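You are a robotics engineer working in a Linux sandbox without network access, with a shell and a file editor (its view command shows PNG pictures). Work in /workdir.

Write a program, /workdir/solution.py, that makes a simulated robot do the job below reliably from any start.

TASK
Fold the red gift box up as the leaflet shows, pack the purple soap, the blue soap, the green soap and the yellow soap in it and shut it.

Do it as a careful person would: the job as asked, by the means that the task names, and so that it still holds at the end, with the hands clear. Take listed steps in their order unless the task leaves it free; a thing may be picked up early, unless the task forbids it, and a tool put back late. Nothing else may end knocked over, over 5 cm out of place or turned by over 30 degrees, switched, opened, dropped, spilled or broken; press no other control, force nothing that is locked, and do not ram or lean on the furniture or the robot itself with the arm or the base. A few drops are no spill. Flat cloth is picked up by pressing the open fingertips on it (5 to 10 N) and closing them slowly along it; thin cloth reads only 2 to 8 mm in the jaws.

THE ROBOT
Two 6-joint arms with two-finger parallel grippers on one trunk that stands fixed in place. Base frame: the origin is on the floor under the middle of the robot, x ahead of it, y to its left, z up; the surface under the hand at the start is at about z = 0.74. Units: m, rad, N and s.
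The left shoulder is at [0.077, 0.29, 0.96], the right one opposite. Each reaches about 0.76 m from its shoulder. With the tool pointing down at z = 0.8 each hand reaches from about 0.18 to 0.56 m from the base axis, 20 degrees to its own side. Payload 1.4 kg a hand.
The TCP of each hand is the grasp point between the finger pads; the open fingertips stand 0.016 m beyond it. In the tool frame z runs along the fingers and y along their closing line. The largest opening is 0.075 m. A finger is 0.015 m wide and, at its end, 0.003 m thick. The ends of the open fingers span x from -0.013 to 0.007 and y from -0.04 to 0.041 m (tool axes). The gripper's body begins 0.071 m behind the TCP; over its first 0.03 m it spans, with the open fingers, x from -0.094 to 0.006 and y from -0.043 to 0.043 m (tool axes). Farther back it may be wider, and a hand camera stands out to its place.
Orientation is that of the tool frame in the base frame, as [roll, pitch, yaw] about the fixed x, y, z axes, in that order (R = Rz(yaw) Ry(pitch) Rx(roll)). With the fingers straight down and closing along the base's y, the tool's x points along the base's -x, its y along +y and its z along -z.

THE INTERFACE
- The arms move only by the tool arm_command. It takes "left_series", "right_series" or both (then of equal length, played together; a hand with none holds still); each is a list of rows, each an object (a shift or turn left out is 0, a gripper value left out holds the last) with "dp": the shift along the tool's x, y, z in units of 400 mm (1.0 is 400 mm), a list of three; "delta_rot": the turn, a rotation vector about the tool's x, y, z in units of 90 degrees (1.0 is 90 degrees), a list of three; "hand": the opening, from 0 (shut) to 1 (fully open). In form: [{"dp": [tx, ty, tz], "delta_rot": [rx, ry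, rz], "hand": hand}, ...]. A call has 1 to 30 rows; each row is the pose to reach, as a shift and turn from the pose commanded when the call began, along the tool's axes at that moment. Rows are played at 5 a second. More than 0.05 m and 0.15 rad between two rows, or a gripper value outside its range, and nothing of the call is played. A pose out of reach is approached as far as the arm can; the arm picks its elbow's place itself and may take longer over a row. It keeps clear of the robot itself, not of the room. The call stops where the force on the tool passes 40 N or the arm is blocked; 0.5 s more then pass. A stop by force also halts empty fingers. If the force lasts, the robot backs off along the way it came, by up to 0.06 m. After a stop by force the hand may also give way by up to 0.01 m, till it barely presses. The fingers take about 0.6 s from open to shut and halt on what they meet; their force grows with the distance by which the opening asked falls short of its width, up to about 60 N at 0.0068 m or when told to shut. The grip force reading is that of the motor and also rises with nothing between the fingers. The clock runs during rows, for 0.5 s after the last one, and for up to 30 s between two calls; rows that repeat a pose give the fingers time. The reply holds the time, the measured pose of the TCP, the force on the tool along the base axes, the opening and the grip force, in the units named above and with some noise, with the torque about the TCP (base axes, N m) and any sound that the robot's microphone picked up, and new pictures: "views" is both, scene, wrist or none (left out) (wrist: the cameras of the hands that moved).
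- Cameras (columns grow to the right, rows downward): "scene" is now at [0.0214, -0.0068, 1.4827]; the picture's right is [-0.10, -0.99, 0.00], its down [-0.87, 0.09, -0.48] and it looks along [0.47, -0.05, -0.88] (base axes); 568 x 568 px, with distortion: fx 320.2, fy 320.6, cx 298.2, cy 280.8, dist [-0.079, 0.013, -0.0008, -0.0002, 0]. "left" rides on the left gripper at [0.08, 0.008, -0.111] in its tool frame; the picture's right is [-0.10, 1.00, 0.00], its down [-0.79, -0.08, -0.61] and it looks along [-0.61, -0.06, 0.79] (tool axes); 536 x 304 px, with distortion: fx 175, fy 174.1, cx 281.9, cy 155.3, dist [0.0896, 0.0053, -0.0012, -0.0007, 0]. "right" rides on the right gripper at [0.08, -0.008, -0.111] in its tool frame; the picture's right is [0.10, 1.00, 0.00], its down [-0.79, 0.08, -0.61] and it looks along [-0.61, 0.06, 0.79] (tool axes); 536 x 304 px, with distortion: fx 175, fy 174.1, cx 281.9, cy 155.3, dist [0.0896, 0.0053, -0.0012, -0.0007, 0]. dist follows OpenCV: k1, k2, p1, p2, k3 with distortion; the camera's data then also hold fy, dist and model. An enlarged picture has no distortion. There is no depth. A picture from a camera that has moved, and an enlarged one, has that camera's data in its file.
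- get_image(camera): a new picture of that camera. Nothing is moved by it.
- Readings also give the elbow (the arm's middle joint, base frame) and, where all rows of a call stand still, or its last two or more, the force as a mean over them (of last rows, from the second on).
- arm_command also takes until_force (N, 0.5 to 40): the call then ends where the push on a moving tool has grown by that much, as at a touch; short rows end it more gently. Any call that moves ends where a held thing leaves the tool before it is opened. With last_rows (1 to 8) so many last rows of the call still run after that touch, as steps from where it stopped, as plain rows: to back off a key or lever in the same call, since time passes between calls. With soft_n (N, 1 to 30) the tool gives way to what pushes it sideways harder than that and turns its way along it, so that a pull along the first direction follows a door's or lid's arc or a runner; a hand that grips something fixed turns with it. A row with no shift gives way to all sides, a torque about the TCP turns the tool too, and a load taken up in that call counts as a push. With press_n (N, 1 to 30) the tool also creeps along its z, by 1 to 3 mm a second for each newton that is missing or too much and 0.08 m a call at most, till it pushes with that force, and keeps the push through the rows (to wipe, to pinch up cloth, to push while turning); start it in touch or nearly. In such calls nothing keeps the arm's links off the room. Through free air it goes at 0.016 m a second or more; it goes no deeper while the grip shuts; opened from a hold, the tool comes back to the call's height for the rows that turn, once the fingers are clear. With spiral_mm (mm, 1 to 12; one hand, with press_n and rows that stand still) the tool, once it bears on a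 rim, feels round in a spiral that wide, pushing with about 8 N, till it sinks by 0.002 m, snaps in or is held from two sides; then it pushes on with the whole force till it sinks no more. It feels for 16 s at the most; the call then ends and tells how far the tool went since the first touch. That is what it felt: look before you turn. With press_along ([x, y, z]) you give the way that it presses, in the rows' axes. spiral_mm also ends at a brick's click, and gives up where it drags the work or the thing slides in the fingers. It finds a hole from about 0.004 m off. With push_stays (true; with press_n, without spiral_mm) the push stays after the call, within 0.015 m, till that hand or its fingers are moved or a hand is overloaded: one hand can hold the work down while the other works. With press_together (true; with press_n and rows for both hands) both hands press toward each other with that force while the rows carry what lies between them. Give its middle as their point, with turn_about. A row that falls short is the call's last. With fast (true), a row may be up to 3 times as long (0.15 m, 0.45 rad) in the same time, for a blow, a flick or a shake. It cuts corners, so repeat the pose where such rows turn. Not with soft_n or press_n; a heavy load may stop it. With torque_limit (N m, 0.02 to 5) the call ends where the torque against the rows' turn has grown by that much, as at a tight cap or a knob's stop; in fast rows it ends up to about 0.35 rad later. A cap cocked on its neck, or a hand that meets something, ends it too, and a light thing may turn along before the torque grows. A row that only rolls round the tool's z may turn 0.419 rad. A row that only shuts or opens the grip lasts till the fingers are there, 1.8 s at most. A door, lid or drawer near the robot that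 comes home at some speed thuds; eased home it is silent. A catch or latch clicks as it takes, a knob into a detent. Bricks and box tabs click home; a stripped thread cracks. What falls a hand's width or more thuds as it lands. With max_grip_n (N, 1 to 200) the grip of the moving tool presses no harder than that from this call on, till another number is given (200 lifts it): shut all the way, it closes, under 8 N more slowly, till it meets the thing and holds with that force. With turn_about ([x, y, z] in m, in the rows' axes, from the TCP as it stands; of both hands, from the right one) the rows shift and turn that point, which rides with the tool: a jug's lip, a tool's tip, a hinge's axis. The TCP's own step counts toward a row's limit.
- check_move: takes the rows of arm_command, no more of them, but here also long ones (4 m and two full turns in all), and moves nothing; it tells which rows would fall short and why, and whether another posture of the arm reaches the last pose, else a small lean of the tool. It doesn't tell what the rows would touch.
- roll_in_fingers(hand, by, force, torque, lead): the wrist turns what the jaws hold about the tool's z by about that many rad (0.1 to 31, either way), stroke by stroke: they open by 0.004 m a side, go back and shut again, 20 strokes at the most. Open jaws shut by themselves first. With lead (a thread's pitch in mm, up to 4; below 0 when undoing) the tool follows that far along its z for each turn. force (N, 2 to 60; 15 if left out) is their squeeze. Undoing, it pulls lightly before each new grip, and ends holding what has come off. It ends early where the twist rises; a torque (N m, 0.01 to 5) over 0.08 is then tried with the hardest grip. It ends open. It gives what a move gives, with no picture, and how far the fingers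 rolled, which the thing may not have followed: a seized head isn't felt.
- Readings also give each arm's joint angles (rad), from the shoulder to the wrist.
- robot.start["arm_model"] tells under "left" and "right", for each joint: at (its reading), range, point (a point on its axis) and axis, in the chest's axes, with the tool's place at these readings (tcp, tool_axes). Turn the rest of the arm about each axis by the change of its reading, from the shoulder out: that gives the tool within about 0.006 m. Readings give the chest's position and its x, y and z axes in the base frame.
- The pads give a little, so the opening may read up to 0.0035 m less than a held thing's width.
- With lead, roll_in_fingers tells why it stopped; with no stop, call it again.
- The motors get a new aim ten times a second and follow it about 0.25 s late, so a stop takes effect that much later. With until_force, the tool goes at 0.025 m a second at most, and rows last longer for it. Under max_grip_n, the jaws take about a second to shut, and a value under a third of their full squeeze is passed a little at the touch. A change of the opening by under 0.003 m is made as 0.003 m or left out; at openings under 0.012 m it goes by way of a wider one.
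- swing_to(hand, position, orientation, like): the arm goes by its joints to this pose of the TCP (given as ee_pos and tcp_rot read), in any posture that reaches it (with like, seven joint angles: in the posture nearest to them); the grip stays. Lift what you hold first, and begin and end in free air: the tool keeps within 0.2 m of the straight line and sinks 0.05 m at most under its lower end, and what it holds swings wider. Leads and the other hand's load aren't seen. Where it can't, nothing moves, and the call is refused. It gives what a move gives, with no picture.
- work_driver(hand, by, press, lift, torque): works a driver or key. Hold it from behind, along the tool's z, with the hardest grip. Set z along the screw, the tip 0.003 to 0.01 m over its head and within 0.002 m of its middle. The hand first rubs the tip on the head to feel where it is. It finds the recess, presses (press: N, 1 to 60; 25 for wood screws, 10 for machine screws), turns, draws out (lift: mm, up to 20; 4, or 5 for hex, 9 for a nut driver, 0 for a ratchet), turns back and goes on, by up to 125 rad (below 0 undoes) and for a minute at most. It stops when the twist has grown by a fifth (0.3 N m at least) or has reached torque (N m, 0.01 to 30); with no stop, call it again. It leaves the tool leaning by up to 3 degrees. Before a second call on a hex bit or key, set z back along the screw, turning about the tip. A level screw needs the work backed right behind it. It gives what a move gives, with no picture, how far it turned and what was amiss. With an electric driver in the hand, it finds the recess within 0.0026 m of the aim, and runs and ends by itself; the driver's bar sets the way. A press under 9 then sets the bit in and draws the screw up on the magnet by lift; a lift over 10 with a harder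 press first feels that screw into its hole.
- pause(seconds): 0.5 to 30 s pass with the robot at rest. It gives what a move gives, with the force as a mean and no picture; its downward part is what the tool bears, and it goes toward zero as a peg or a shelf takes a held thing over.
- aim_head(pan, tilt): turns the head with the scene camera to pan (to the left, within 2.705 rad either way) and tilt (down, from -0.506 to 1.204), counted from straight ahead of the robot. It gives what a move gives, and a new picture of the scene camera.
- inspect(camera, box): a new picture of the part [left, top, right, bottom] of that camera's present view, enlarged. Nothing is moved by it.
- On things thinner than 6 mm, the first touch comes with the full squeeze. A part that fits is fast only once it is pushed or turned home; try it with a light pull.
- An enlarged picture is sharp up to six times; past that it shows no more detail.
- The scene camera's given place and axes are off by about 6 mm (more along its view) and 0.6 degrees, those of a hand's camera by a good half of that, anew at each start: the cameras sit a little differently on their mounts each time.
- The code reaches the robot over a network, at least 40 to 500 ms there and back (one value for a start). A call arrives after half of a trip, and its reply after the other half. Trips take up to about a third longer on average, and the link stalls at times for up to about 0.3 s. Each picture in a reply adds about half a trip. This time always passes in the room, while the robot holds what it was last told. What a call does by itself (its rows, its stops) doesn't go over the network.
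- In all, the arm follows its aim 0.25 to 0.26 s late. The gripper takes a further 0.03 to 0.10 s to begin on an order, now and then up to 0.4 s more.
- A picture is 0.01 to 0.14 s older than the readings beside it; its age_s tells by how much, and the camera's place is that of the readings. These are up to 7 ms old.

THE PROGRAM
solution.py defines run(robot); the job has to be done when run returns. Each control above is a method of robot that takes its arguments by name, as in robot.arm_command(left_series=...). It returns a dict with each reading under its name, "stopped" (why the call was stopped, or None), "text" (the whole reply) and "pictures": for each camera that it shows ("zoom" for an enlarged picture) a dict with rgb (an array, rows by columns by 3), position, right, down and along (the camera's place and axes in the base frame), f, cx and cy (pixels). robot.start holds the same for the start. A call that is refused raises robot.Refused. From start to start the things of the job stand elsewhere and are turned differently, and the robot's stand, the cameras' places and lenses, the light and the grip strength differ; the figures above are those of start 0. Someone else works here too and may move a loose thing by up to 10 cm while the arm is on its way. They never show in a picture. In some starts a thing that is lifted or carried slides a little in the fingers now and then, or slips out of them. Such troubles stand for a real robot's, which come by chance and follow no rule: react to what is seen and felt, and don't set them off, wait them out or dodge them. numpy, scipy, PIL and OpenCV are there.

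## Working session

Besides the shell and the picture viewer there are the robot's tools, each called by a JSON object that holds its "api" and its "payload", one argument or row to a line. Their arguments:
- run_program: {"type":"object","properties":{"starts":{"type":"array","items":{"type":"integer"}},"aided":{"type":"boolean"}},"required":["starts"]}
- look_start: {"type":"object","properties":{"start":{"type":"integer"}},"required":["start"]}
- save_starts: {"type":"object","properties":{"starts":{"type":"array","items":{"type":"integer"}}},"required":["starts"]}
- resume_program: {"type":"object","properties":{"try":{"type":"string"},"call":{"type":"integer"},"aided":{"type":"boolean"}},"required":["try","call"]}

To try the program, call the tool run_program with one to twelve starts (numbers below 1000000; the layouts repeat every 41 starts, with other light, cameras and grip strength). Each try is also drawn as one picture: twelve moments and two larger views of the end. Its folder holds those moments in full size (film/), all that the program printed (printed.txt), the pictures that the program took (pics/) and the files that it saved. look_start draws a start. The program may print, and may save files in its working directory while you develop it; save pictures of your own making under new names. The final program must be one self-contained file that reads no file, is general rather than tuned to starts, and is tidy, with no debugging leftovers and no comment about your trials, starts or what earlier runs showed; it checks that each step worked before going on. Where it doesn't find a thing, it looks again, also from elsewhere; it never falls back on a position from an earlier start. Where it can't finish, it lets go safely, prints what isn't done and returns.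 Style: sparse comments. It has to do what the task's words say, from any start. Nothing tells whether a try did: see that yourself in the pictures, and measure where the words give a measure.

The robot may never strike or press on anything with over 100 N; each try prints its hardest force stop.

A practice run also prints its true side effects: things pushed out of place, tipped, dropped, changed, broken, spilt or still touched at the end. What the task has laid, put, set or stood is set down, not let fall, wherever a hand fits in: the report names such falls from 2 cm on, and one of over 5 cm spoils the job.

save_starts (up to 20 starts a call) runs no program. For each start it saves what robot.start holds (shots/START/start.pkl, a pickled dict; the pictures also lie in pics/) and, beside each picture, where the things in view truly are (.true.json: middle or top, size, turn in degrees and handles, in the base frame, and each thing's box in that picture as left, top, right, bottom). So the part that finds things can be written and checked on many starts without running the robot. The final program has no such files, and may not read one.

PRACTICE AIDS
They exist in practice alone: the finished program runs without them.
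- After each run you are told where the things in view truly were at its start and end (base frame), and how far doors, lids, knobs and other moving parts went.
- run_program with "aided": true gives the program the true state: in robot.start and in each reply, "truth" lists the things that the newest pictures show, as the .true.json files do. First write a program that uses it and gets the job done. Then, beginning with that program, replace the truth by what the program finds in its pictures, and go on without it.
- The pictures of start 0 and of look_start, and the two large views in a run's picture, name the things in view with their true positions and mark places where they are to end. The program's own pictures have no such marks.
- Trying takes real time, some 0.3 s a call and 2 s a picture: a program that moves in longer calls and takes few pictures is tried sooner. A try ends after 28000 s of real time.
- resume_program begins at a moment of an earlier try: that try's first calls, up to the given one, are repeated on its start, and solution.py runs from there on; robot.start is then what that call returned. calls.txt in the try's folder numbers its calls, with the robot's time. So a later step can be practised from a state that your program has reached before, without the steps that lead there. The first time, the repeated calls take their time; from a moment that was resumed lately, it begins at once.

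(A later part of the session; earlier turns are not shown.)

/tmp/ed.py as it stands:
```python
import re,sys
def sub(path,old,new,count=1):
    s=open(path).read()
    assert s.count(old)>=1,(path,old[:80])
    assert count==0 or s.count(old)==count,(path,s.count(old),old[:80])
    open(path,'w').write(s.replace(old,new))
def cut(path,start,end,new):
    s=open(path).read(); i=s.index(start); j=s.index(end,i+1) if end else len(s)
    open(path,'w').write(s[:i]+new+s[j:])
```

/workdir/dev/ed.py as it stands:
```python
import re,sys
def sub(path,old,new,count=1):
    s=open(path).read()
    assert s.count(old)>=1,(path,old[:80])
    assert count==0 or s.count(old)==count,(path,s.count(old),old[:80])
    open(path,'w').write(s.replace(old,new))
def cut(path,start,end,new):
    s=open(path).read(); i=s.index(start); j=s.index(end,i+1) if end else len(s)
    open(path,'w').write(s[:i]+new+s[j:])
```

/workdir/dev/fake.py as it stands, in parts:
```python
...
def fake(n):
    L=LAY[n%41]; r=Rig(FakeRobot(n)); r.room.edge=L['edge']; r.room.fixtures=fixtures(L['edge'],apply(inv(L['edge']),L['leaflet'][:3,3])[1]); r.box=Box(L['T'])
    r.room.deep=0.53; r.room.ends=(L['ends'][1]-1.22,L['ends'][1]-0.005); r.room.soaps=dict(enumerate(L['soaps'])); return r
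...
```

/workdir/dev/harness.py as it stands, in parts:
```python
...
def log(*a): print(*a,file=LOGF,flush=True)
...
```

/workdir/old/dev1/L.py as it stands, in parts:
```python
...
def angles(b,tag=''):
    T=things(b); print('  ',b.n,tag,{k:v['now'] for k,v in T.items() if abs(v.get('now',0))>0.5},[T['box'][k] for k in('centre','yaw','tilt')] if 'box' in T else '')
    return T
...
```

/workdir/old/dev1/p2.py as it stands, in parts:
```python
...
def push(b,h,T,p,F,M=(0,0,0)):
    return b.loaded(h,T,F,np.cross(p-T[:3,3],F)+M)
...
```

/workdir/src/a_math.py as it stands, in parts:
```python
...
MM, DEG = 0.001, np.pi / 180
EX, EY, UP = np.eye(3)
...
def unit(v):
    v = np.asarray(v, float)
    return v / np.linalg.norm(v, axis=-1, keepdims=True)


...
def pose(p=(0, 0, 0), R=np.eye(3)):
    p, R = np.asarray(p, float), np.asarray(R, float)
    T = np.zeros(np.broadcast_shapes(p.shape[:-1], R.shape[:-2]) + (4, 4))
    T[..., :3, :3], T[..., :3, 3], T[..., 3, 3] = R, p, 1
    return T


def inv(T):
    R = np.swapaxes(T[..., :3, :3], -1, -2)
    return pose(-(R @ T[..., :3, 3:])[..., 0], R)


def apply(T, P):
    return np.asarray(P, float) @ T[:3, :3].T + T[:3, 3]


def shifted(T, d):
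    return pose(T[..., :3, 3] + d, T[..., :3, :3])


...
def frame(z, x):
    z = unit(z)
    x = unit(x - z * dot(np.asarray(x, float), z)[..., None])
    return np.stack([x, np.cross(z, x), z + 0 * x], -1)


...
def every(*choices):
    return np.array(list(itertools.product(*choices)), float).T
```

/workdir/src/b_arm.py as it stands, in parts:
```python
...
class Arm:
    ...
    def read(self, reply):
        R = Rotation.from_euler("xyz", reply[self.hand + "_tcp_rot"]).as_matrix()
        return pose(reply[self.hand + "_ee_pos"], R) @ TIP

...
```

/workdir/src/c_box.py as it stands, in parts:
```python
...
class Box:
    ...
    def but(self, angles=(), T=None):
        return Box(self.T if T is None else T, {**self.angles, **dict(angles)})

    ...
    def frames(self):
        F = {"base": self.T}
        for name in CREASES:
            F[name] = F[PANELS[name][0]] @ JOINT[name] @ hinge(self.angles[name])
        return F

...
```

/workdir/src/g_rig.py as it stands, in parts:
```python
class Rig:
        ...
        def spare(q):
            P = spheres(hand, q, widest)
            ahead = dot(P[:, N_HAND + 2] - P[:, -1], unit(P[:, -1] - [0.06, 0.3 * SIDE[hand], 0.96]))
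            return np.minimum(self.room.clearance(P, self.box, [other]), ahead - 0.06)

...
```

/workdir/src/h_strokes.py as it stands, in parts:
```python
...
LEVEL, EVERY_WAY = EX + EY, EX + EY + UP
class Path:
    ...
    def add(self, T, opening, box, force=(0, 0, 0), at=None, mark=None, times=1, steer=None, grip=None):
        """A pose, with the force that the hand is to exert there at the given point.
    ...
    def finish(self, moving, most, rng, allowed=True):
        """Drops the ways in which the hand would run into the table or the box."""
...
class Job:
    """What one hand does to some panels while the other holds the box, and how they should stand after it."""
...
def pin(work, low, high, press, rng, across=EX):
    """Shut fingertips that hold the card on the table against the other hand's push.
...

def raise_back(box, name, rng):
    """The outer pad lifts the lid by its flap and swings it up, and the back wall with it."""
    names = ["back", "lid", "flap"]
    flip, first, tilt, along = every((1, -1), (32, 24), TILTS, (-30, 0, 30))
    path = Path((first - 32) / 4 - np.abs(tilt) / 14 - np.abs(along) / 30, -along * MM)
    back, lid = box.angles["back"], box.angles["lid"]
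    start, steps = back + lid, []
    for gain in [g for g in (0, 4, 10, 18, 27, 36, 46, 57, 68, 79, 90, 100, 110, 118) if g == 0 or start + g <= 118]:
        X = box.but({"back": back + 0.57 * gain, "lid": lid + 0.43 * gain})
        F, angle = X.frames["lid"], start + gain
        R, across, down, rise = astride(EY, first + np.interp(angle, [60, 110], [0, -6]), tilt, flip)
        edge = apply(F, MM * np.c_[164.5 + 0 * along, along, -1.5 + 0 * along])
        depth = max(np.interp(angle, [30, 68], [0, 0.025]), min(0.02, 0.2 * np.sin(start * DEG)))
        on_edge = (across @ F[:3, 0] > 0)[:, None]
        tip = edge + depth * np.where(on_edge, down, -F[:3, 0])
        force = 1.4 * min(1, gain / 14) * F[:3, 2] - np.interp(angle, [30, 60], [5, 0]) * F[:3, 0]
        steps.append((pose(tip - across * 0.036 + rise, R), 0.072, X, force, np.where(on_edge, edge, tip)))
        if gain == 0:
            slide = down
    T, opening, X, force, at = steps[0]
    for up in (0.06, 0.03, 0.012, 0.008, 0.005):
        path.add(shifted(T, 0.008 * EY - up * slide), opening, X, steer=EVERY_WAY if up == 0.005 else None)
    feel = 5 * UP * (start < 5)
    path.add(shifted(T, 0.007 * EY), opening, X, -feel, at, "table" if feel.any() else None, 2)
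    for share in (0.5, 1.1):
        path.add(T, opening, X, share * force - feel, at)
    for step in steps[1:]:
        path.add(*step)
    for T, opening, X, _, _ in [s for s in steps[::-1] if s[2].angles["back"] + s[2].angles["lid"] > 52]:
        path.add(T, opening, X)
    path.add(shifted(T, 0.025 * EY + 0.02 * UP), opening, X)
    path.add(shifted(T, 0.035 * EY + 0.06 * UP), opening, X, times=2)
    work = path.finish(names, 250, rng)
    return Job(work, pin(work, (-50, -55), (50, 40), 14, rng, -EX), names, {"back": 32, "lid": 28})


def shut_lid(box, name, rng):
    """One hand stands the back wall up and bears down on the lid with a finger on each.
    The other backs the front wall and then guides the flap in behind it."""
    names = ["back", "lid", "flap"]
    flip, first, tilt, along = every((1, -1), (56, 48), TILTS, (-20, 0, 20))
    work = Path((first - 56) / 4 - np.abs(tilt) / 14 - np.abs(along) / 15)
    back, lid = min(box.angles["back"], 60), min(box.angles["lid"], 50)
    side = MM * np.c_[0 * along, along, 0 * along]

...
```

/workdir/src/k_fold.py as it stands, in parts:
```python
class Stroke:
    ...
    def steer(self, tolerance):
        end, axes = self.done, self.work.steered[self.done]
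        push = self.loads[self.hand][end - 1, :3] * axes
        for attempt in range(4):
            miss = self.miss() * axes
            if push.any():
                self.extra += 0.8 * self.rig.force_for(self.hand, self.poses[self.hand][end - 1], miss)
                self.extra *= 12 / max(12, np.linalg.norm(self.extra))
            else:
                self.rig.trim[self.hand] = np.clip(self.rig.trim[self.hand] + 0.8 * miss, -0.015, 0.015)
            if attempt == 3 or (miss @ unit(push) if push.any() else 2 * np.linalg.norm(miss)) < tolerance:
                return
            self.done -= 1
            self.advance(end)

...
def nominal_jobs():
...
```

```bash
cd /workdir && cat > dev/lg.sh <<'E'
#!/bin/bash
# dev/lg.sh RUN FROM TO : condensed log between call numbers
awk -v a=$2 -v b=$3 '{n=0; if ($1 ~ /^[0-9]+$/) n=$1; else if ($1=="CK"||$1=="box"||$1=="!") n=$2; if (n>0) cur=n} cur>=a && cur<=b' /workdir/runs/$1*/log.txt | grep -v "^## VIS" | sed 's/ x\[0 0 0\]//; s/ L\[0 0 0\]//; s/ t=[0-9]* clock=[0-9]*//; s/^ *//; s/  */ /g; s/ t-\?[01]\b//g; s/ d \[ \?-\?[01]\. -\?[01]\.\]//; s/(the readings.*//; s/front [0-9/]* rim [0-9/]* inner [0-9/]* side+ [0-9/]* fe+ [89][0-9/]* //' | cut -c1-${4:-190}
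E
chmod +x dev/lg.sh; dev/lg.sh 077 386 640
```

```text
CK 386 before back ear-
job back ear- right z [ 0.37 -0.22 -0.9 ] x [-0.9 0.1 -0.4] p [-47. 82.] | pin [ 49. -12.] [-0.11 0.12 -0.99] from 72
390 4 72 w0 e[1 0 -1] F[0 1 1] | e[1 -2 1] F[2 0 10] t-2
391 13 132 w0 e[-5 -3 2] L[-1 -1 0] F[1 3 0] | e[0 -1 1] F[1 -1 18]
392 15 146 w0 e[-3 1 0] L[-2 -1 0] x[1 0 0] F[0 3 0] | e[1 -1 1] F[2 0 19]
393 17 161 w0 e[-4 -1 1] L[-2 -1 0] x[2 0 0] F[3 3 1] | e[1 0 0] F[1 -1 17]
395 19 deepest 176 true 172 w0 e[2 3 1] L[-3 0 0] x[2 0 0] F[4 5 3] | e[2 0 0] F[5 0 17]
397 19 deepest 176 true 172 w0 e[2 3 1] L[-3 0 0] x[2 -1 -1] F[2 -1 3] | e[1 0 1] F[-1 -3 16]
399 19 deepest 176 true 172 w0 e[2 2 1] L[-3 0 0] x[2 -1 -2] F[2 1 1] | e[1 0 1] F[1 -2 17]
401 19 deepest 176 true 172 w0 e[2 3 0] L[-3 0 0] x[2 -2 -2] F[2 1 4] | e[1 0 1] F[0 -3 15]
402 27 132 w0 e[1 -1 0] F[-1 0 -1] | e[0 -2 0] F[-3 -1 -1]
box 405 144,262,0 moved [-0. 0.] 0.1 err [-0. -1.] -0.2 [0.02] be+ 90/91 side- 90/89 fe- 90 be- 102/102
CK 408 carry
carry blue left 265,423,-32 -> 245,509,45 leans 43 42 tip 0
offset [ 3. -1.] 0
soap blue 253,510,45 moved 8 err [-1. -3. 0.] 0 []
## pkL(8)
off [-7. 5. 0.] -1
CK 416 tow_box
tow_box 144,262,0 -> 170,353,0
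box 421 170,351,-0 moved [0. 2.] -0.4 err [-0. -2.] -0.8 [0.02] be+ 91 side- 90 fe- 90 be- 103/102
CK 421 before wing+
job wing+ left z [-0.04 0.34 -0.94] x [0. 0.9 0.3] p [ 98. 230.] | pin [-29. 244.] [ 0.46 -0.28 -0.84] from 0
425 4 0 w58 e[0 -1 0] F[2 0 1] | e[-2 2 -1] F[0 1 10]
426 6 table 0 w58 e[1 -1 1] L[0 0 -4] F[2 -1 7] | e[-2 2 -1] F[0 1 8]
427 8 table 0 w58 e[0 -1 0] L[0 0 -13] F[-1 -1 19] | e[-2 2 -1] F[-2 -1 16]
428 13 press 0 w58 e[-2 -3 0] L[-8 0 -11] F[8 0 14] | e[-3 2 -1] F[-3 0 20]
429 14 press 0 w58 e[-5 -2 1] L[-8 0 -20] F[4 -2 24] | e[-3 2 -1] F[-3 0 20]
430 24 press 0 w54 e[-3 -2 1] L[-8 0 -20] F[8 -1 24] | e[-3 2 -1] F[-4 1 19]
431 28 press 12 w54 e[0 -3 -1] L[-8 0 -14] F[11 -2 17] | e[-3 2 -1] F[-2 -1 19]
433 31 27 true 0 d [-0. -2.] w47 e[-3 -3 0] L[-8 0 -13] F[8 -2 16] | e[-3 2 -1] F[-4 0 20]
434 37 7 w50 e[1 1 1] F[2 1 1] | e[-2 2 -1] F[-2 0 21]
435 39 table 7 w50 e[3 -3 -1] L[0 0 -5] F[1 -1 11] | e[-2 2 -1] F[-2 -1 21]
437 49 held 28 true 0 d [-0. -2.] w50 e[-45 -3 19] L[-9 0 1] F[2 1 -1] | e[-2 3 -2] F[-5 -1 21]
box 442 170,351,-0 moved [-1. 0.] -0.1 err [-1. -2.] 0.1 [0.01] be+ 92/91 side- 90 fe- 90 be- 103/102
CK 443 before wing+
job wing+ left z [-0.04 0.17 -0.98] x [0. 1. 0.2] p [ 98. 208.] | pin [-33. 212.] [ 0.39 -0.07 -0.92] from 0
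447 4 0 w58 e[0 -2 2] F[2 0 2] | e[-5 -2 -2] F[2 1 6] t2
448 6 table 0 w58 e[1 -2 1] L[0 0 -4] F[3 0 9] | e[-4 -2 -2] F[0 2 5] t2
449 8 table 0 w58 e[1 -3 1] L[0 0 -13] F[-2 -1 16] | e[-5 -1 -2] F[1 1 14] t2
450 13 press 0 w59 e[-1 -3 0] L[-8 0 -11] F[8 -1 12] | e[-4 -2 -2] F[-1 1 18] t2
451 14 press 0 w58 e[-3 -4 1] L[-8 0 -20] F[2 -1 26] | e[-4 -2 -2] F[-3 1 18] t2
452 24 press 0 w52 e[1 -2 0] L[-8 0 -20] F[6 -1 26] | e[-5 -2 -2] F[-1 0 17] t2
453 28 press 12 w50 e[2 -3 -1] L[-8 0 -14] F[10 -1 15] | e[-5 -2 -2] F[-2 0 17] t2
455 31 27 true 24 d [ 1. -2.] w48 e[3 -3 1] L[-8 0 -13] F[6 -1 12] | e[-5 -2 -2] F[-1 0 17] t2
456 37 7 w50 e[2 1 2] F[2 1 1] | e[-4 -2 -1] F[0 -1 17] t2
457 39 table 7 w50 e[4 -2 -1] L[0 0 -5] F[2 -1 10] | e[-4 -2 -1] F[-1 -1 17] t2
459 49 held 28 true 23 w51 e[1 -3 -2] L[-9 0 1] F[10 -1 -3] | e[-5 -2 -2] F[-3 1 17] t2
460 51 42 w46 e[2 -3 0] L[-6 0 0] x[1 -1 3] F[3 0 -2] | e[-6 -1 -2] F[-1 -3 19] t2
461 52 55 w41 e[7 -3 -3] L[-4 0 0] x[0 0 1] F[8 -1 -1] | e[-5 -1 -2] F[-1 -1 20] t2
462 53 70 w34 e[15 -1 -3] L[-3 0 0] x[-1 1 0] F[10 -2 1] | e[-6 -1 -1] F[-2 3 17] t2
463 53 70 w35 e[17 0 -5] L[-3 0 0] x[-4 3 -3] F[15 -3 6] | e[-6 -1 -1] F[-6 1 15] t2
464 53 70 w35 e[17 0 -4] L[-3 0 0] x[-7 3 -4] F[8 -3 6] | e[-6 -2 -1] F[-9 2 16] t2
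465 53 70 w35 e[16 1 -2] L[-3 0 0] x[-10 4 -6] F[20 -5 9] | e[-3 -2 -2] F[-8 4 18] t2
466 54 85 w30 e[-66 3 23] L[-5 0 -1] x[-9 4 -7] F[0 -1 -1] | e[4 -6 -1] F[-5 1 11]
467 55 100 w30 e[-23 -3 -3] L[-5 0 -2] x[-1 3 -9] F[5 1 1] | e[4 -4 -1] F[5 4 14]
468 56 114 w30 e[-1 -3 -4] L[-5 0 -3] x[4 1 0] F[-1 0 0] | e[3 -4 -1] F[8 0 17]
469 57 127 w30 e[5 -2 -3] L[-4 0 -5] x[5 0 3] F[0 0 1] | e[2 -4 -1] F[7 0 17]
470 58 138 w30 e[7 -1 -3] L[-4 0 -6] x[5 0 4] F[5 0 1] | e[1 -4 -1] F[8 -1 17]
471 59 148 w30 e[6 0 -3] L[-3 0 -6] x[4 1 5] F[6 1 2] | e[2 -4 -1] F[6 1 18]
472 60 162 w30 e[11 -1 -4] L[-2 0 -8] x[3 0 6] F[4 0 1] | e[2 -5 -1] F[2 -1 17]
474 61 deepest 172 true 60 d [ 3. -4.] w30 e[10 -4 -3] L[-1 0 -13] x[2 0 7] F[6 -1 8] | e[1 -5 -1] F[1 -3 19]
475 72 100 w30 e[0 -1 -1] F[-1 0 -2] | e[0 -2 -2] F[-1 0 -2]
box 478 168,352,0 moved [ 2. -1.] 0.6 err [-0. -2.] -0.3 [0.01] be+ 92/91 wing+ 61/60 side- 89 fe- 90 be- 103/102
CK 479 before wing+
job wing+ left z [-0.19 0.5 -0.84] x [0.1 0.9 0.5] p [ 81. 252.] | pin [-35. 275.] [ 0.07 -0.05 -1. ] from 61
483 4 61 w38 e[2 -1 1] F[1 1 1] | e[-3 1 -2] F[1 1 5]
484 12 100 w30 e[-2 -3 -3] L[-5 0 -2] F[7 2 0] | e[-4 1 -2] F[-2 -1 16]
485 13 114 w30 e[2 -2 -3] L[-5 0 -3] x[1 0 2] F[9 0 0] | e[-4 1 -2] F[1 0 17]
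486 14 127 w30 e[3 -2 -2] L[-4 0 -5] x[0 0 2] F[8 0 1] | e[-3 1 -2] F[0 1 17]
487 15 138 w30 e[2 -2 -1] L[-4 0 -6] x[0 1 2] F[8 -1 3] | e[-4 2 -2] F[1 3 16]
488 16 148 w30 e[2 -1 -2] L[-3 0 -6] x[-1 2 1] F[7 -1 4] | e[-3 2 -1] F[0 1 14]
489 17 162 w30 e[1 -1 -2] L[-2 0 -8] x[-1 2 2] F[4 -1 6] | e[-3 2 -1] F[0 4 18]
491 18 deepest 172 true 172 d [ 0. -2.] w30 e[2 -1 0] L[-1 0 -13] x[-1 2 3] F[3 -3 11] | e[-3 2 -2] F[-1 3 17]
492 29 100 w29 e[0 0 -1] F[1 0 -1] | e[-2 0 -2] F[0 -1 -2]
box 495 168,352,0 moved [-0. -0.] 0.0 err [-1. -2.] -0.3 [0.04] be+ 92/91 wing+ 94/94 side- 90 fe- 90 be- 104/102
CK 496 before wing-
job wing- right z [ 0.05 0. -1. ] x [0. 1. 0.] p [-98. 230.] | pin [ 41. 231.] [-0.38 0.16 -0.91] from 0
500 4 0 w58 e[-3 0 0] F[-1 -1 1] | e[2 -1 2] F[4 -1 15]
501 6 table 0 w58 e[-1 -2 -1] L[0 0 -4] F[0 1 5] | e[2 -1 1] F[4 0 13]
502 8 table 0 w57 e[-1 -1 0] L[0 0 -13] F[1 0 18] | e[1 -2 2] F[3 1 21] t2
503 13 press 0 w58 e[1 1 0] L[8 0 -11] F[-11 -2 17] | e[2 -3 2] F[3 2 23] t2
504 14 press 0 w58 e[1 0 -1] L[8 0 -20] F[-10 -4 27] | e[1 -3 2] F[3 3 22] t2
505 24 press 0 w58 e[1 0 0] L[8 0 -20] F[-9 -2 24] | e[2 -3 2] F[2 2 21] t2
506 28 press 12 w57 e[1 0 0] L[8 0 -14] F[-8 -1 18] | e[2 -3 2] F[2 2 22] t2
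508 31 27 true 28 d [ 1. -2.] w56 e[1 -1 1] L[8 0 -13] F[-7 -2 17] | e[2 -3 2] F[3 1 21] t2
509 37 7 w50 e[1 0 2] F[-2 -1 1] | e[2 -4 1] F[1 1 19] t2
510 39 table 7 w50 e[0 -1 0] L[0 0 -5] F[1 2 8] | e[2 -4 1] F[1 1 20] t2
512 49 held 28 true 27 d [ 1. -2.] w50 e[0 -3 -2] L[9 0 1] F[-9 -3 -3] | e[1 -3 3] F[4 2 20] t2
513 51 42 w46 e[-2 -2 -2] L[6 0 0] x[0 0 2] F[-7 0 -3] | e[3 -4 1] F[2 1 22] t3
514 52 55 w41 e[-5 -2 -2] L[4 0 0] x[0 0 4] F[-6 0 -3] | e[3 -4 1] F[2 2 23] t3
515 53 70 w34 e[-8 -2 2] L[3 0 0] x[1 0 5] F[-7 -2 -1] | e[3 -4 1] F[3 1 23] t4
516 54 85 w31 e[6 -1 2] L[5 0 -1] x[2 0 3] F[-7 -1 2] | e[2 -3 2] F[4 0 20] t4
517 55 100 w31 e[8 0 0] L[5 0 -2] x[1 0 1] F[-5 -3 1] | e[3 -3 1] F[1 2 20] t4
518 56 114 w31 e[4 0 -1] L[5 0 -3] x[0 1 1] F[-4 -1 3] | e[3 -4 1] F[0 1 17] t4
519 57 127 w31 e[3 1 0] L[4 0 -5] x[-1 1 2] F[-4 -3 4] | e[3 -4 1] F[-2 1 17] t4
520 58 138 w31 e[1 0 1] L[4 0 -6] x[-2 1 2] F[-2 0 6] | e[2 -4 1] F[-1 3 20] t4
521 59 148 w30 e[1 1 -1] L[3 0 -6] x[-2 1 1] F[0 0 6] | e[2 -4 1] F[-1 1 21] t4
522 60 162 w30 e[1 1 -1] L[2 0 -8] x[-2 1 2] F[1 3 7] | e[2 -4 1] F[-1 2 21] t4
524 61 deepest 172 true 172 d [ 1. -2.] w30 e[-1 1 0] L[1 0 -13] x[-2 1 3] F[0 -4 12] | e[2 -4 1] F[-3 0 21] t4
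525 72 100 w30 e[-1 2 -3] F[1 0 -1] | e[0 -2 1] F[0 1 -2] t4
box 528 169,352,0 moved [-0. 0.] -0.1 err [-1. -3.] -0.4 [0.05] be+ 92/91 wing+ 94/94 side- 90 fe- 90 be- 104/102 wing- 94/94
CK 529 tow_box
tow_box 169,352,0 -> 170,352,11
box 534 171,352,10 moved [-1. 1.] -1.2 err [ 0. -2.] -0.4 [0.02] be+ 92/91 wing+ 94/94 side- 90 fe- 90 be- 103/102 wing- 94/94
CK 534 before flap
job flap right z [ 0.17 -0.04 -0.98] x [1. 0. 0.2] p [ 0. 308.] | pin [ 6. 159.] [-0.3 0.26 -0.92] from 0
538 4 0 w57 e[-1 3 -2] F[2 2 1] t-3 | e[4 -3 1] F[5 -1 12]
539 6 table 0 w57 e[-5 0 -1] L[0 0 -4] F[0 3 6] | e[4 -4 1] F[2 -1 12]
540 8 table 0 w57 e[-5 1 0] L[0 0 -13] F[-1 0 21] | e[4 -4 1] F[3 -1 23] t3
541 13 press 0 w58 e[-2 3 0] L[0 -8 -11] F[0 11 20] | e[6 -3 0] F[2 0 24] t3
542 14 press 0 w58 e[-2 3 0] L[0 -8 -20] F[-3 8 26] | e[6 -3 0] F[2 -1 23] t4
543 24 press 0 w58 e[-2 3 0] L[0 -8 -20] F[0 9 26] | e[5 -4 0] F[2 0 22] t4
544 28 press 12 w57 e[-2 2 0] L[0 -8 -14] F[0 10 13] | e[5 -3 0] F[2 -1 23] t4
546 31 27 true 27 d [ 1. -2.] w55 e[-2 3 2] L[0 -8 -13] F[0 10 15] | e[5 -4 0] F[2 -1 23] t5
547 37 7 w50 e[-2 -2 2] F[1 2 2] | e[5 -6 0] F[1 1 20] t5
548 39 table 7 w50 e[-4 0 0] L[0 0 -5] F[-2 0 10] | e[4 -5 1] F[2 1 19] t5
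550 49 held 28 true 28 d [ 1. -2.] w51 e[-2 1 -1] L[0 -9 2] F[-2 10 -2] | e[5 -3 1] F[1 -3 22] t5
551 51 42 w45 e[-3 3 -1] L[0 -6 0] x[-1 1 3] F[2 7 1] | e[4 -8 0] F[2 1 21] t5
552 52 55 w41 e[-3 3 0] L[0 -4 0] x[0 0 2] F[-2 6 1] | e[4 -6 1] F[1 -1 20] t5
553 53 70 w34 e[0 -4 2] L[0 -3 0] x[1 -2 0] F[-3 3 -1] | e[3 -5 1] F[4 -1 22] t5
554 54 85 w31 e[1 -5 2] L[0 -5 -1] x[2 -1 -2] F[1 5 1] | e[4 -5 1] F[2 0 22] t5
555 55 100 w31 e[1 -4 0] L[0 -4 -2] x[1 0 -3] F[1 5 3] | e[4 -7 1] F[2 1 21] t5
556 56 114 w31 e[1 1 0] L[0 -4 -3] x[1 1 -2] F[3 6 4] | e[5 -7 0] F[1 2 20] t5
558 57 deepest 122 true 116 d [ 0. -4.] w31 e[1 2 -1] L[0 -3 -3] x[0 1 -1] F[2 5 5] | e[4 -7 0] F[1 2 20] t5
559 65 85 w30 e[1 -1 -1] F[0 0 -2] | e[1 -3 1] F[0 1 -2] t5
box 562 170,354,10 moved [-0. -3.] 0.0 err [-0. -1.] -0.4 [0.03] front 90/89 rim 85/89 inner 93/90 flap 61/61 side+ 89/89 fe+ 90 be+ 91/91 wing+ 94/94 side- 89 fe- 90 be- 102 wing- 94/94
CK 563 before back
job back right z [ 0. -0.53 -0.85] x [1. 0. 0.] p [ 0. 266.] | pin [-21. -17.] [-0.43 0.33 -0.84] from 0,0,61
567 2 0,0,61 w72 e[-2 1 -1] F[-1 0 2] | e[-2 -2 1] F[0 1 1]
568 4 0,0,61 w72 e[-2 1 -1] F[1 1 2] | e[0 -1 1] F[-2 -1 9]
569 6 table 0,0,61 w72 e[-1 5 -1] L[0 0 -5] F[-4 6 17] | e[0 -1 1] F[0 -1 9]
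572 8 0,0,61 true ?,-0,61 w72 e[0 13 -1] L[0 -5 -5] F[-5 19 27] | e[-1 -1 1] F[-1 -2 17]
575 10 6,4,61 true ?,5,68 w73 e[-1 3 1] L[0 -5 0] F[-1 5 -1] | e[-1 -1 1] F[3 -2 20]
578 12 15,12,61 true ?,15,71 w73 e[0 2 -1] L[0 -5 -1] F[-2 6 0] | e[-1 -1 1] F[1 -1 20]
581 14 26,20,61 true ?,46,72 w72 e[0 2 0] L[0 -3 -1] F[0 5 1] | e[-1 -1 1] F[1 0 19]
584 16 39,29,61 true ?,75,70 w72 e[0 -4 4] L[0 -1 1] F[1 5 1] | e[-1 -1 1] F[0 0 19]
587 18 51,39,61 true ?,84,64 w72 e[1 -5 2] L[0 -1 0] F[3 5 -2] | e[-1 -1 1] F[0 0 18]
590 20 63,47,61 true 8,?,68 w72 e[0 -5 2] L[0 -1 0] F[4 6 -2] | e[-1 -1 1] F[1 -1 18]
591 22 67,51,61 w72 e[1 -1 1] F[2 3 -1] | e[-1 -1 1] F[1 0 18]
592 24 57,43,61 w72 e[-2 -1 -1] F[-2 -4 1] | e[-1 -1 1] F[1 -1 18]
593 26 45,34,61 w72 e[-1 -1 -3] F[2 2 -1] | e[-1 -1 1] F[0 -1 18]
594 28 32,25,61 w72 e[-1 -2 1] F[-2 -2 -1] | e[-1 -1 1] F[1 -2 18]
595 30 32,25,61 w72 e[2 -1 -1] F[2 0 -1] | e[0 0 1] F[7 2 1]
596 31 32,25,61 w72 e[2 -1 0] F[1 -1 -1] | e[-2 0 0] F[2 0 -2]
box 599 170,354,10 moved [1. 0.] -0.3 err [-1. -1.] -0.7 [0.03] front 89/89 rim 85/89 inner 93/91 back 5 lid 38/43 flap 62/62 side+ 90/89 fe+ 90/90 be+ 92 wing+ 93/94 side- 88 fe- 90 be- 103
CK 600 before back
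job back right z [ 0. -0.53 -0.85] x [1. 0. 0.] p [ 0. 207.] | pin [ 8. -14.] [-0.18 0.37 -0.91] from 5,38,62
604 2 5,38,62 w72 e[-2 0 2] F[-3 -2 1] | e[-1 -2 0] F[0 -1 1]
605 4 5,38,62 w72 e[-1 -1 3] F[1 0 1] | e[0 -3 0] F[5 0 14]
606 6 5,38,62 w72 e[0 0 -1] F[1 1 0] | e[1 -3 1] F[1 1 16]
609 8 5,38,62 true ?,45,62 w72 e[-2 -3 1] L[0 -2 -2] F[0 2 0] | e[0 -3 1] F[1 0 21]
612 10 11,42,62 true ?,54,62 w72 e[-2 -2 1] L[0 -2 0] F[-2 -2 0] | e[0 -3 1] F[0 0 20] t2
615 12 20,49,62 true ?,70,62 w72 e[-1 -3 4] L[0 -1 0] F[2 3 -2] | e[0 -2 1] F[0 -1 19] t2
617 14 31,58,62 true 7,85,62 w72 e[-1 -2 1] L[0 -1 0] F[3 5 0] | e[0 -2 1] F[0 1 19] t3
619 16 44,67,62 true 11,100,62 w72 e[-1 2 0] L[0 -1 0] F[2 6 1] | e[0 -4 1] F[0 1 17] t3
620 18 38,62,62 w72 e[-2 1 -1] F[-2 -4 2] | e[0 -3 1] F[1 -1 18] t3
621 20 26,53,62 w72 e[-2 -8 10] F[-2 -1 8] | e[0 -3 1] F[1 0 18] t3
622 22 15,46,62 w72 e[-2 -15 21] F[-2 5 17] | e[0 -3 1] F[1 0 18] t3
623 24 11,42,62 w72 e[2 -3 2] F[-2 -1 -1] | e[0 -1 1] F[4 0 6] t3
624 26 11,42,62 w72 e[-2 -1 -1] F[1 0 -1] | e[1 0 -2] F[0 0 -2] t3
box 627 170,355,10 moved [-1. -1.] 0.1 err [ 0. -1.] -0.6 [0.02] front 90/89 rim 85/89 inner 93/91 back 2/0 lid 46/48 flap 63/62 side+ 90/89 fe+ 90/90 be+ 90 wing+ 94/94 side- 89 fe- 90 be- 
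CK 628 before back
job back right z [-0.17 -0.52 -0.84] x [ 1. -0.1 -0.1] p [-30. 196.] | pin [ 30. -12.] [-0.17 0.23 -0.96] from 2,46,63
632 2 2,46,63 w72 e[-2 0 0] F[0 0 0] | e[-1 -1 1] F[2 0 0]
633 4 2,46,63 w72 e[-1 1 0] F[0 1 1] | e[0 -2 1] F[3 1 9]
634 6 2,46,63 w72 e[0 1 1] F[-1 1 1] | e[0 -1 1] F[-2 0 18]
637 8 2,46,63 true ?,49,62 w72 e[0 -1 0] L[0 -1 -2] F[-1 1 1] | e[-1 0 1] F[-2 -1 22]
639 10 7,51,63 true 2,60,62 w72 e[0 -3 1] L[0 -1 0] F[1 4 0] | e[-1 0 1] F[-2 -1 19]
```

```bash
cd /workdir && python - <<'E'
import sys; sys.path.insert(0,'dev')
from ed import *
P='src/h_strokes.py'
cut(P,'def raise_back(','def shut_lid(','''def raise_back(box, name, rng):
    """The lid is taken by a wing and led up, so that first its own crease bends and then that of the back wall."""
    side, flip, tilt, along = every((1, -1), (1, -1), (22, 30, 38, 46), (0.05, 0.065, 0.08, 0.095))
    now = np.array([box.angles["back"], box.angles["lid"]])
    F = box.frames["lid"]
    rise = np.array([box.frames["wing+" if s < 0 else "wing-"][:3, 0] for s in side])
    sin, cos = np.sin(tilt * DEG)[:, None], np.cos(tilt * DEG)[:, None]
    R = frame(-rise * cos - F[:3, 0] * sin, flip[:, None] * (F[:3, 0] * cos - rise * sin))
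    grip = inv(F) @ pose(apply(F, np.c_[along, 0.087 * side, 0 * side]) + rise * (0.012 + 0.007 * sin), R)
    path = Path(-np.abs(along - 0.065) * 50)
    for height in (0.045, 0.045, 0.045, 0.03, 0.012, 0):
        path.add(F @ shifted(grip, height * UP), 0.026, box, steer=None if height else EVERY_WAY)
    path.add(F @ grip, 0, box, mark="squeezed", times=4)
    way = [now, np.maximum(now, (2, 25)), (6, 68), (35, 46), (68, 15), (32, 30)][1 if now[1] > 25 else 0:]
    for start, end in zip(way, way[1:]):
        for share in np.linspace(0.2, 1, 5):
            X = box.but(zip(("back", "lid"), np.add(start, np.subtract(end, start) * share)))
            F = X.frames["lid"]
            path.add(F @ grip, 0, X, 1.5 * F[:3, 2] * (end is not way[-1]), steer=EVERY_WAY if share == 1 else None)
    path.add(F @ grip, 0.026, X, times=3)
    for height in (0.015, 0.04, 0.05, 0.05):
        path.add(F @ shifted(grip, height * UP), 0.026, X)
    work = path.finish(["wing+", "wing-"], 250, rng)
    return Job(work, pin(work, (-55, -15), (55, 55), 17, rng, 0 * EX), ["back"], {"back": 32, "lid": 30})


''')
P='src/k_fold.py'
sub(P,'''self.extra *= 12 / max(12, np.linalg.norm(self.extra))''','''self.extra *= 8 / max(8, np.linalg.norm(self.extra))''')
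sub(P,'''            if attempt == 3 or (miss @ unit(push) if push.any() else 2 * np.linalg.norm(miss)) < tolerance:
                return
''','''            lag = miss @ unit(push) if push.any() else 2 * np.linalg.norm(miss)
            if attempt == 3 and lag > 0.014:
                raise Stopped
            if attempt == 3 or lag < tolerance:
                return
''')
E
cat > /tmp/t.py <<'E'
exec(open('/workdir/dev/fake.py').read())
import time
J=nominal_jobs()
j=J['back']; print(len(j.work.poses),j.work.spare.round(), j.work.poses[:,7,:3,3].round(3)[:3])
b=j.work.boxes[0]; print(b.frames['lid'][:3,1], b.frames['wing+'][:3,3])
E
export OMP_NUM_THREADS=1 OPENBLAS_NUM_THREADS=1; python /tmp/t.py; cat dev/fake.py | cut -c1-200
```

```text
34 [35. 71. 85. 56. 35. 91.  7. 11. 40. 71. 74. 56. 77. 71. 77. 31. 85.  7. 91. 21. 71. 19. 85. 30. 31. 15. 21. 30. 40. 19. 85. 74. 11. 15.] [[-0.085  0.2    0.757]
 [-0.085  0.23   0.758]
 [ 0.085  0.23   0.758]]
[-1.  0.  0.] [0.087 0.216 0.741]
exec(open('/workdir/dev/lay.py').read().split("if __name__")[0])
class FakeRobot:
    def __init__(s,n): s.start=start(n)
def fixtures(edge,y):
    return [(edge@pose([0.343,y,0],turn([0,34*DEG,0]))@pose([0.1,0,0.165]),np.array([0.1,0.21,0.165])),(edge@pose([0.63,0,0]),np.array([0.1,2,2]))]
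def fake(n):
    L=LAY[n%41]; r=Rig(FakeRobot(n)); r.room.edge=L['edge']; r.room.fixtures=fixtures(L['edge'],apply(inv(L['edge']),L['leaflet'][:3,3])[1]); r.box=Box(L['T'])
    r.room.deep=0.53; r.room.ends=(L['ends'][1]-1.22,L['ends'][1]-0.005); r.room.soaps=dict(enumerate(L['soaps'])); return r
def all_jobs(rng):
    B=Box(HOME); J=[]
    for make,names in STAGES:
        for n in names: j=make(B,n,rng); B=B.but(j.after); J.append((n,j))
    return J
def explain(r,j,place,b):
    sc,h,a,c=b
    if h is None: print('none'); return
    S={}
    for tag,hand,path,w in(('W',h,j.work,a),('H',OTHER[h],j.helper,c)):
        T=place@path.poses[w]; q=r.arm[hand].solve(T); qa=q+give(hand,q,loads_at(place,path.loads[w])); P,Q=spheres(hand,q,path.openings),spheres(hand,qa,path.openings); S[tag]=P,Q
        k=len(T)//3; z=path.poses[w,k,:3,2]
        print('  ',tag,hand[0],'lik %.1f spare %.0f lee %.0f/%.0f fix %.0f self %.0f/%.0f'%(path.liking[w],path.spare[w],leeway(q).min(),leeway(qa).min(),r.room.off_fixtures(P).min()*1e3,off_itself(P)
    print('   score %.1f fit %.0f arms %.0f/%.0f'%(sc,box_fits(r.room,j.corners,place),*[apart(S['W'][i],RADII,S['H'][i],RADII).min()*1e3-8 for i in(0,1)]))
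def at(r,d,al,y):
    E=r.room.edge; c=apply(inv(E),r.box.T[:3,3]); p=apply(E,[d,c[1]+al,0]); return Box(lying(p[0],p[1],np.arctan2(E[1,0],E[0,0])+np.pi+y*DEG)).place
```

```bash
cd /workdir; wc -l src/*.py; ls dev; cat dev/x_full.py; cat dev/lg.sh; cat mk.py
```

```text
    94 src/a_math.py
   153 src/b_arm.py
    85 src/c_box.py
    99 src/d_room.py
   107 src/e_camera.py
   280 src/f_see.py
   172 src/g_rig.py
   459 src/h_strokes.py
   128 src/i_plan.py
   156 src/j_eyes.py
   243 src/k_fold.py
   233 src/l_soap.py
    71 src/m_main.py
  2280 total
S.py
dry.py
ed.py
fake.py
harness.py
lay.pkl
lay.py
lg.sh
mont.py
obs.py
probe.pkl
stub.py
t20.py
t21.py
t22.py
t23.py
t24.py
t25.py
t30.py
t31.py
t32.py
t33.py
t34.py
v1.py
v2.py
v3.py
v4.py
v5.py
v6.py
x_front.py
x_full.py
x_seat.py
x_sides.py
WATCH=1
@hook('perform')
def _(old,s,job,h,a,b):
    roll='side+' in job.after and 'rim' in job.after; back='back' in job.after; lid=back and job.after['back']>60
    G.update(CHUNK=2 if lid or back or roll else 99,WATCH=3 if lid else 2 if back or roll else 1,ALSO=['front ear+','front ear-'] if roll else ['front','wing+','wing-','back ear+','back ear-'] if lid else []); old(s,job,h,a,b); G['CHUNK']=99
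#!/bin/bash
# dev/lg.sh RUN FROM TO : condensed log between call numbers
awk -v a=$2 -v b=$3 '{n=0; if ($1 ~ /^[0-9]+$/) n=$1; else if ($1=="CK"||$1=="box"||$1=="!") n=$2; if (n>0) cur=n} cur>=a && cur<=b' /workdir/runs/$1*/log.txt | grep -v "^## VIS" | sed 's/ x\[0 0 0\]//; s/ L\[0 0 0\]//; s/ t=[0-9]* clock=[0-9]*//; s/^ *//; s/  */ /g; s/ t-\?[01]\b//g; s/ d \[ \?-\?[01]\. -\?[01]\.\]//; s/(the readings.*//; s/front [0-9/]* rim [0-9/]* inner [0-9/]* side+ [0-9/]* fe+ [89][0-9/]* //' | cut -c1-${4:-190}
# mk.py [aided] [EXTRA.py] [RUN:CALL]   -> solution.py with the dev harness
import sys,glob,base64,pickle,py_compile,numpy as np
A=sys.argv[1:]; src=''.join(open(f).read().rstrip()+'\n\n\n' for f in sorted(glob.glob('/workdir/src/[a-w]_*.py')))
if A==['final']: out=src.rstrip()+'\n'
else:
    ck=[a for a in A if ':' in a]; st=None
    if ck: run,n=ck[0].split(':'); st=base64.b64encode(open(glob.glob(f'/workdir/runs/{run}*/ck{n}.pkl')[0],'rb').read()).decode()
    out=src+f'STATE={st!r}\n'+open('/workdir/dev/harness.py').read()
    for a in A:
        if a.endswith('.py'): out+=open(a).read()
open('/workdir/solution.py','w').write(out); py_compile.compile('/workdir/solution.py',doraise=True); print(len(out.split('\n')),'lines')
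```

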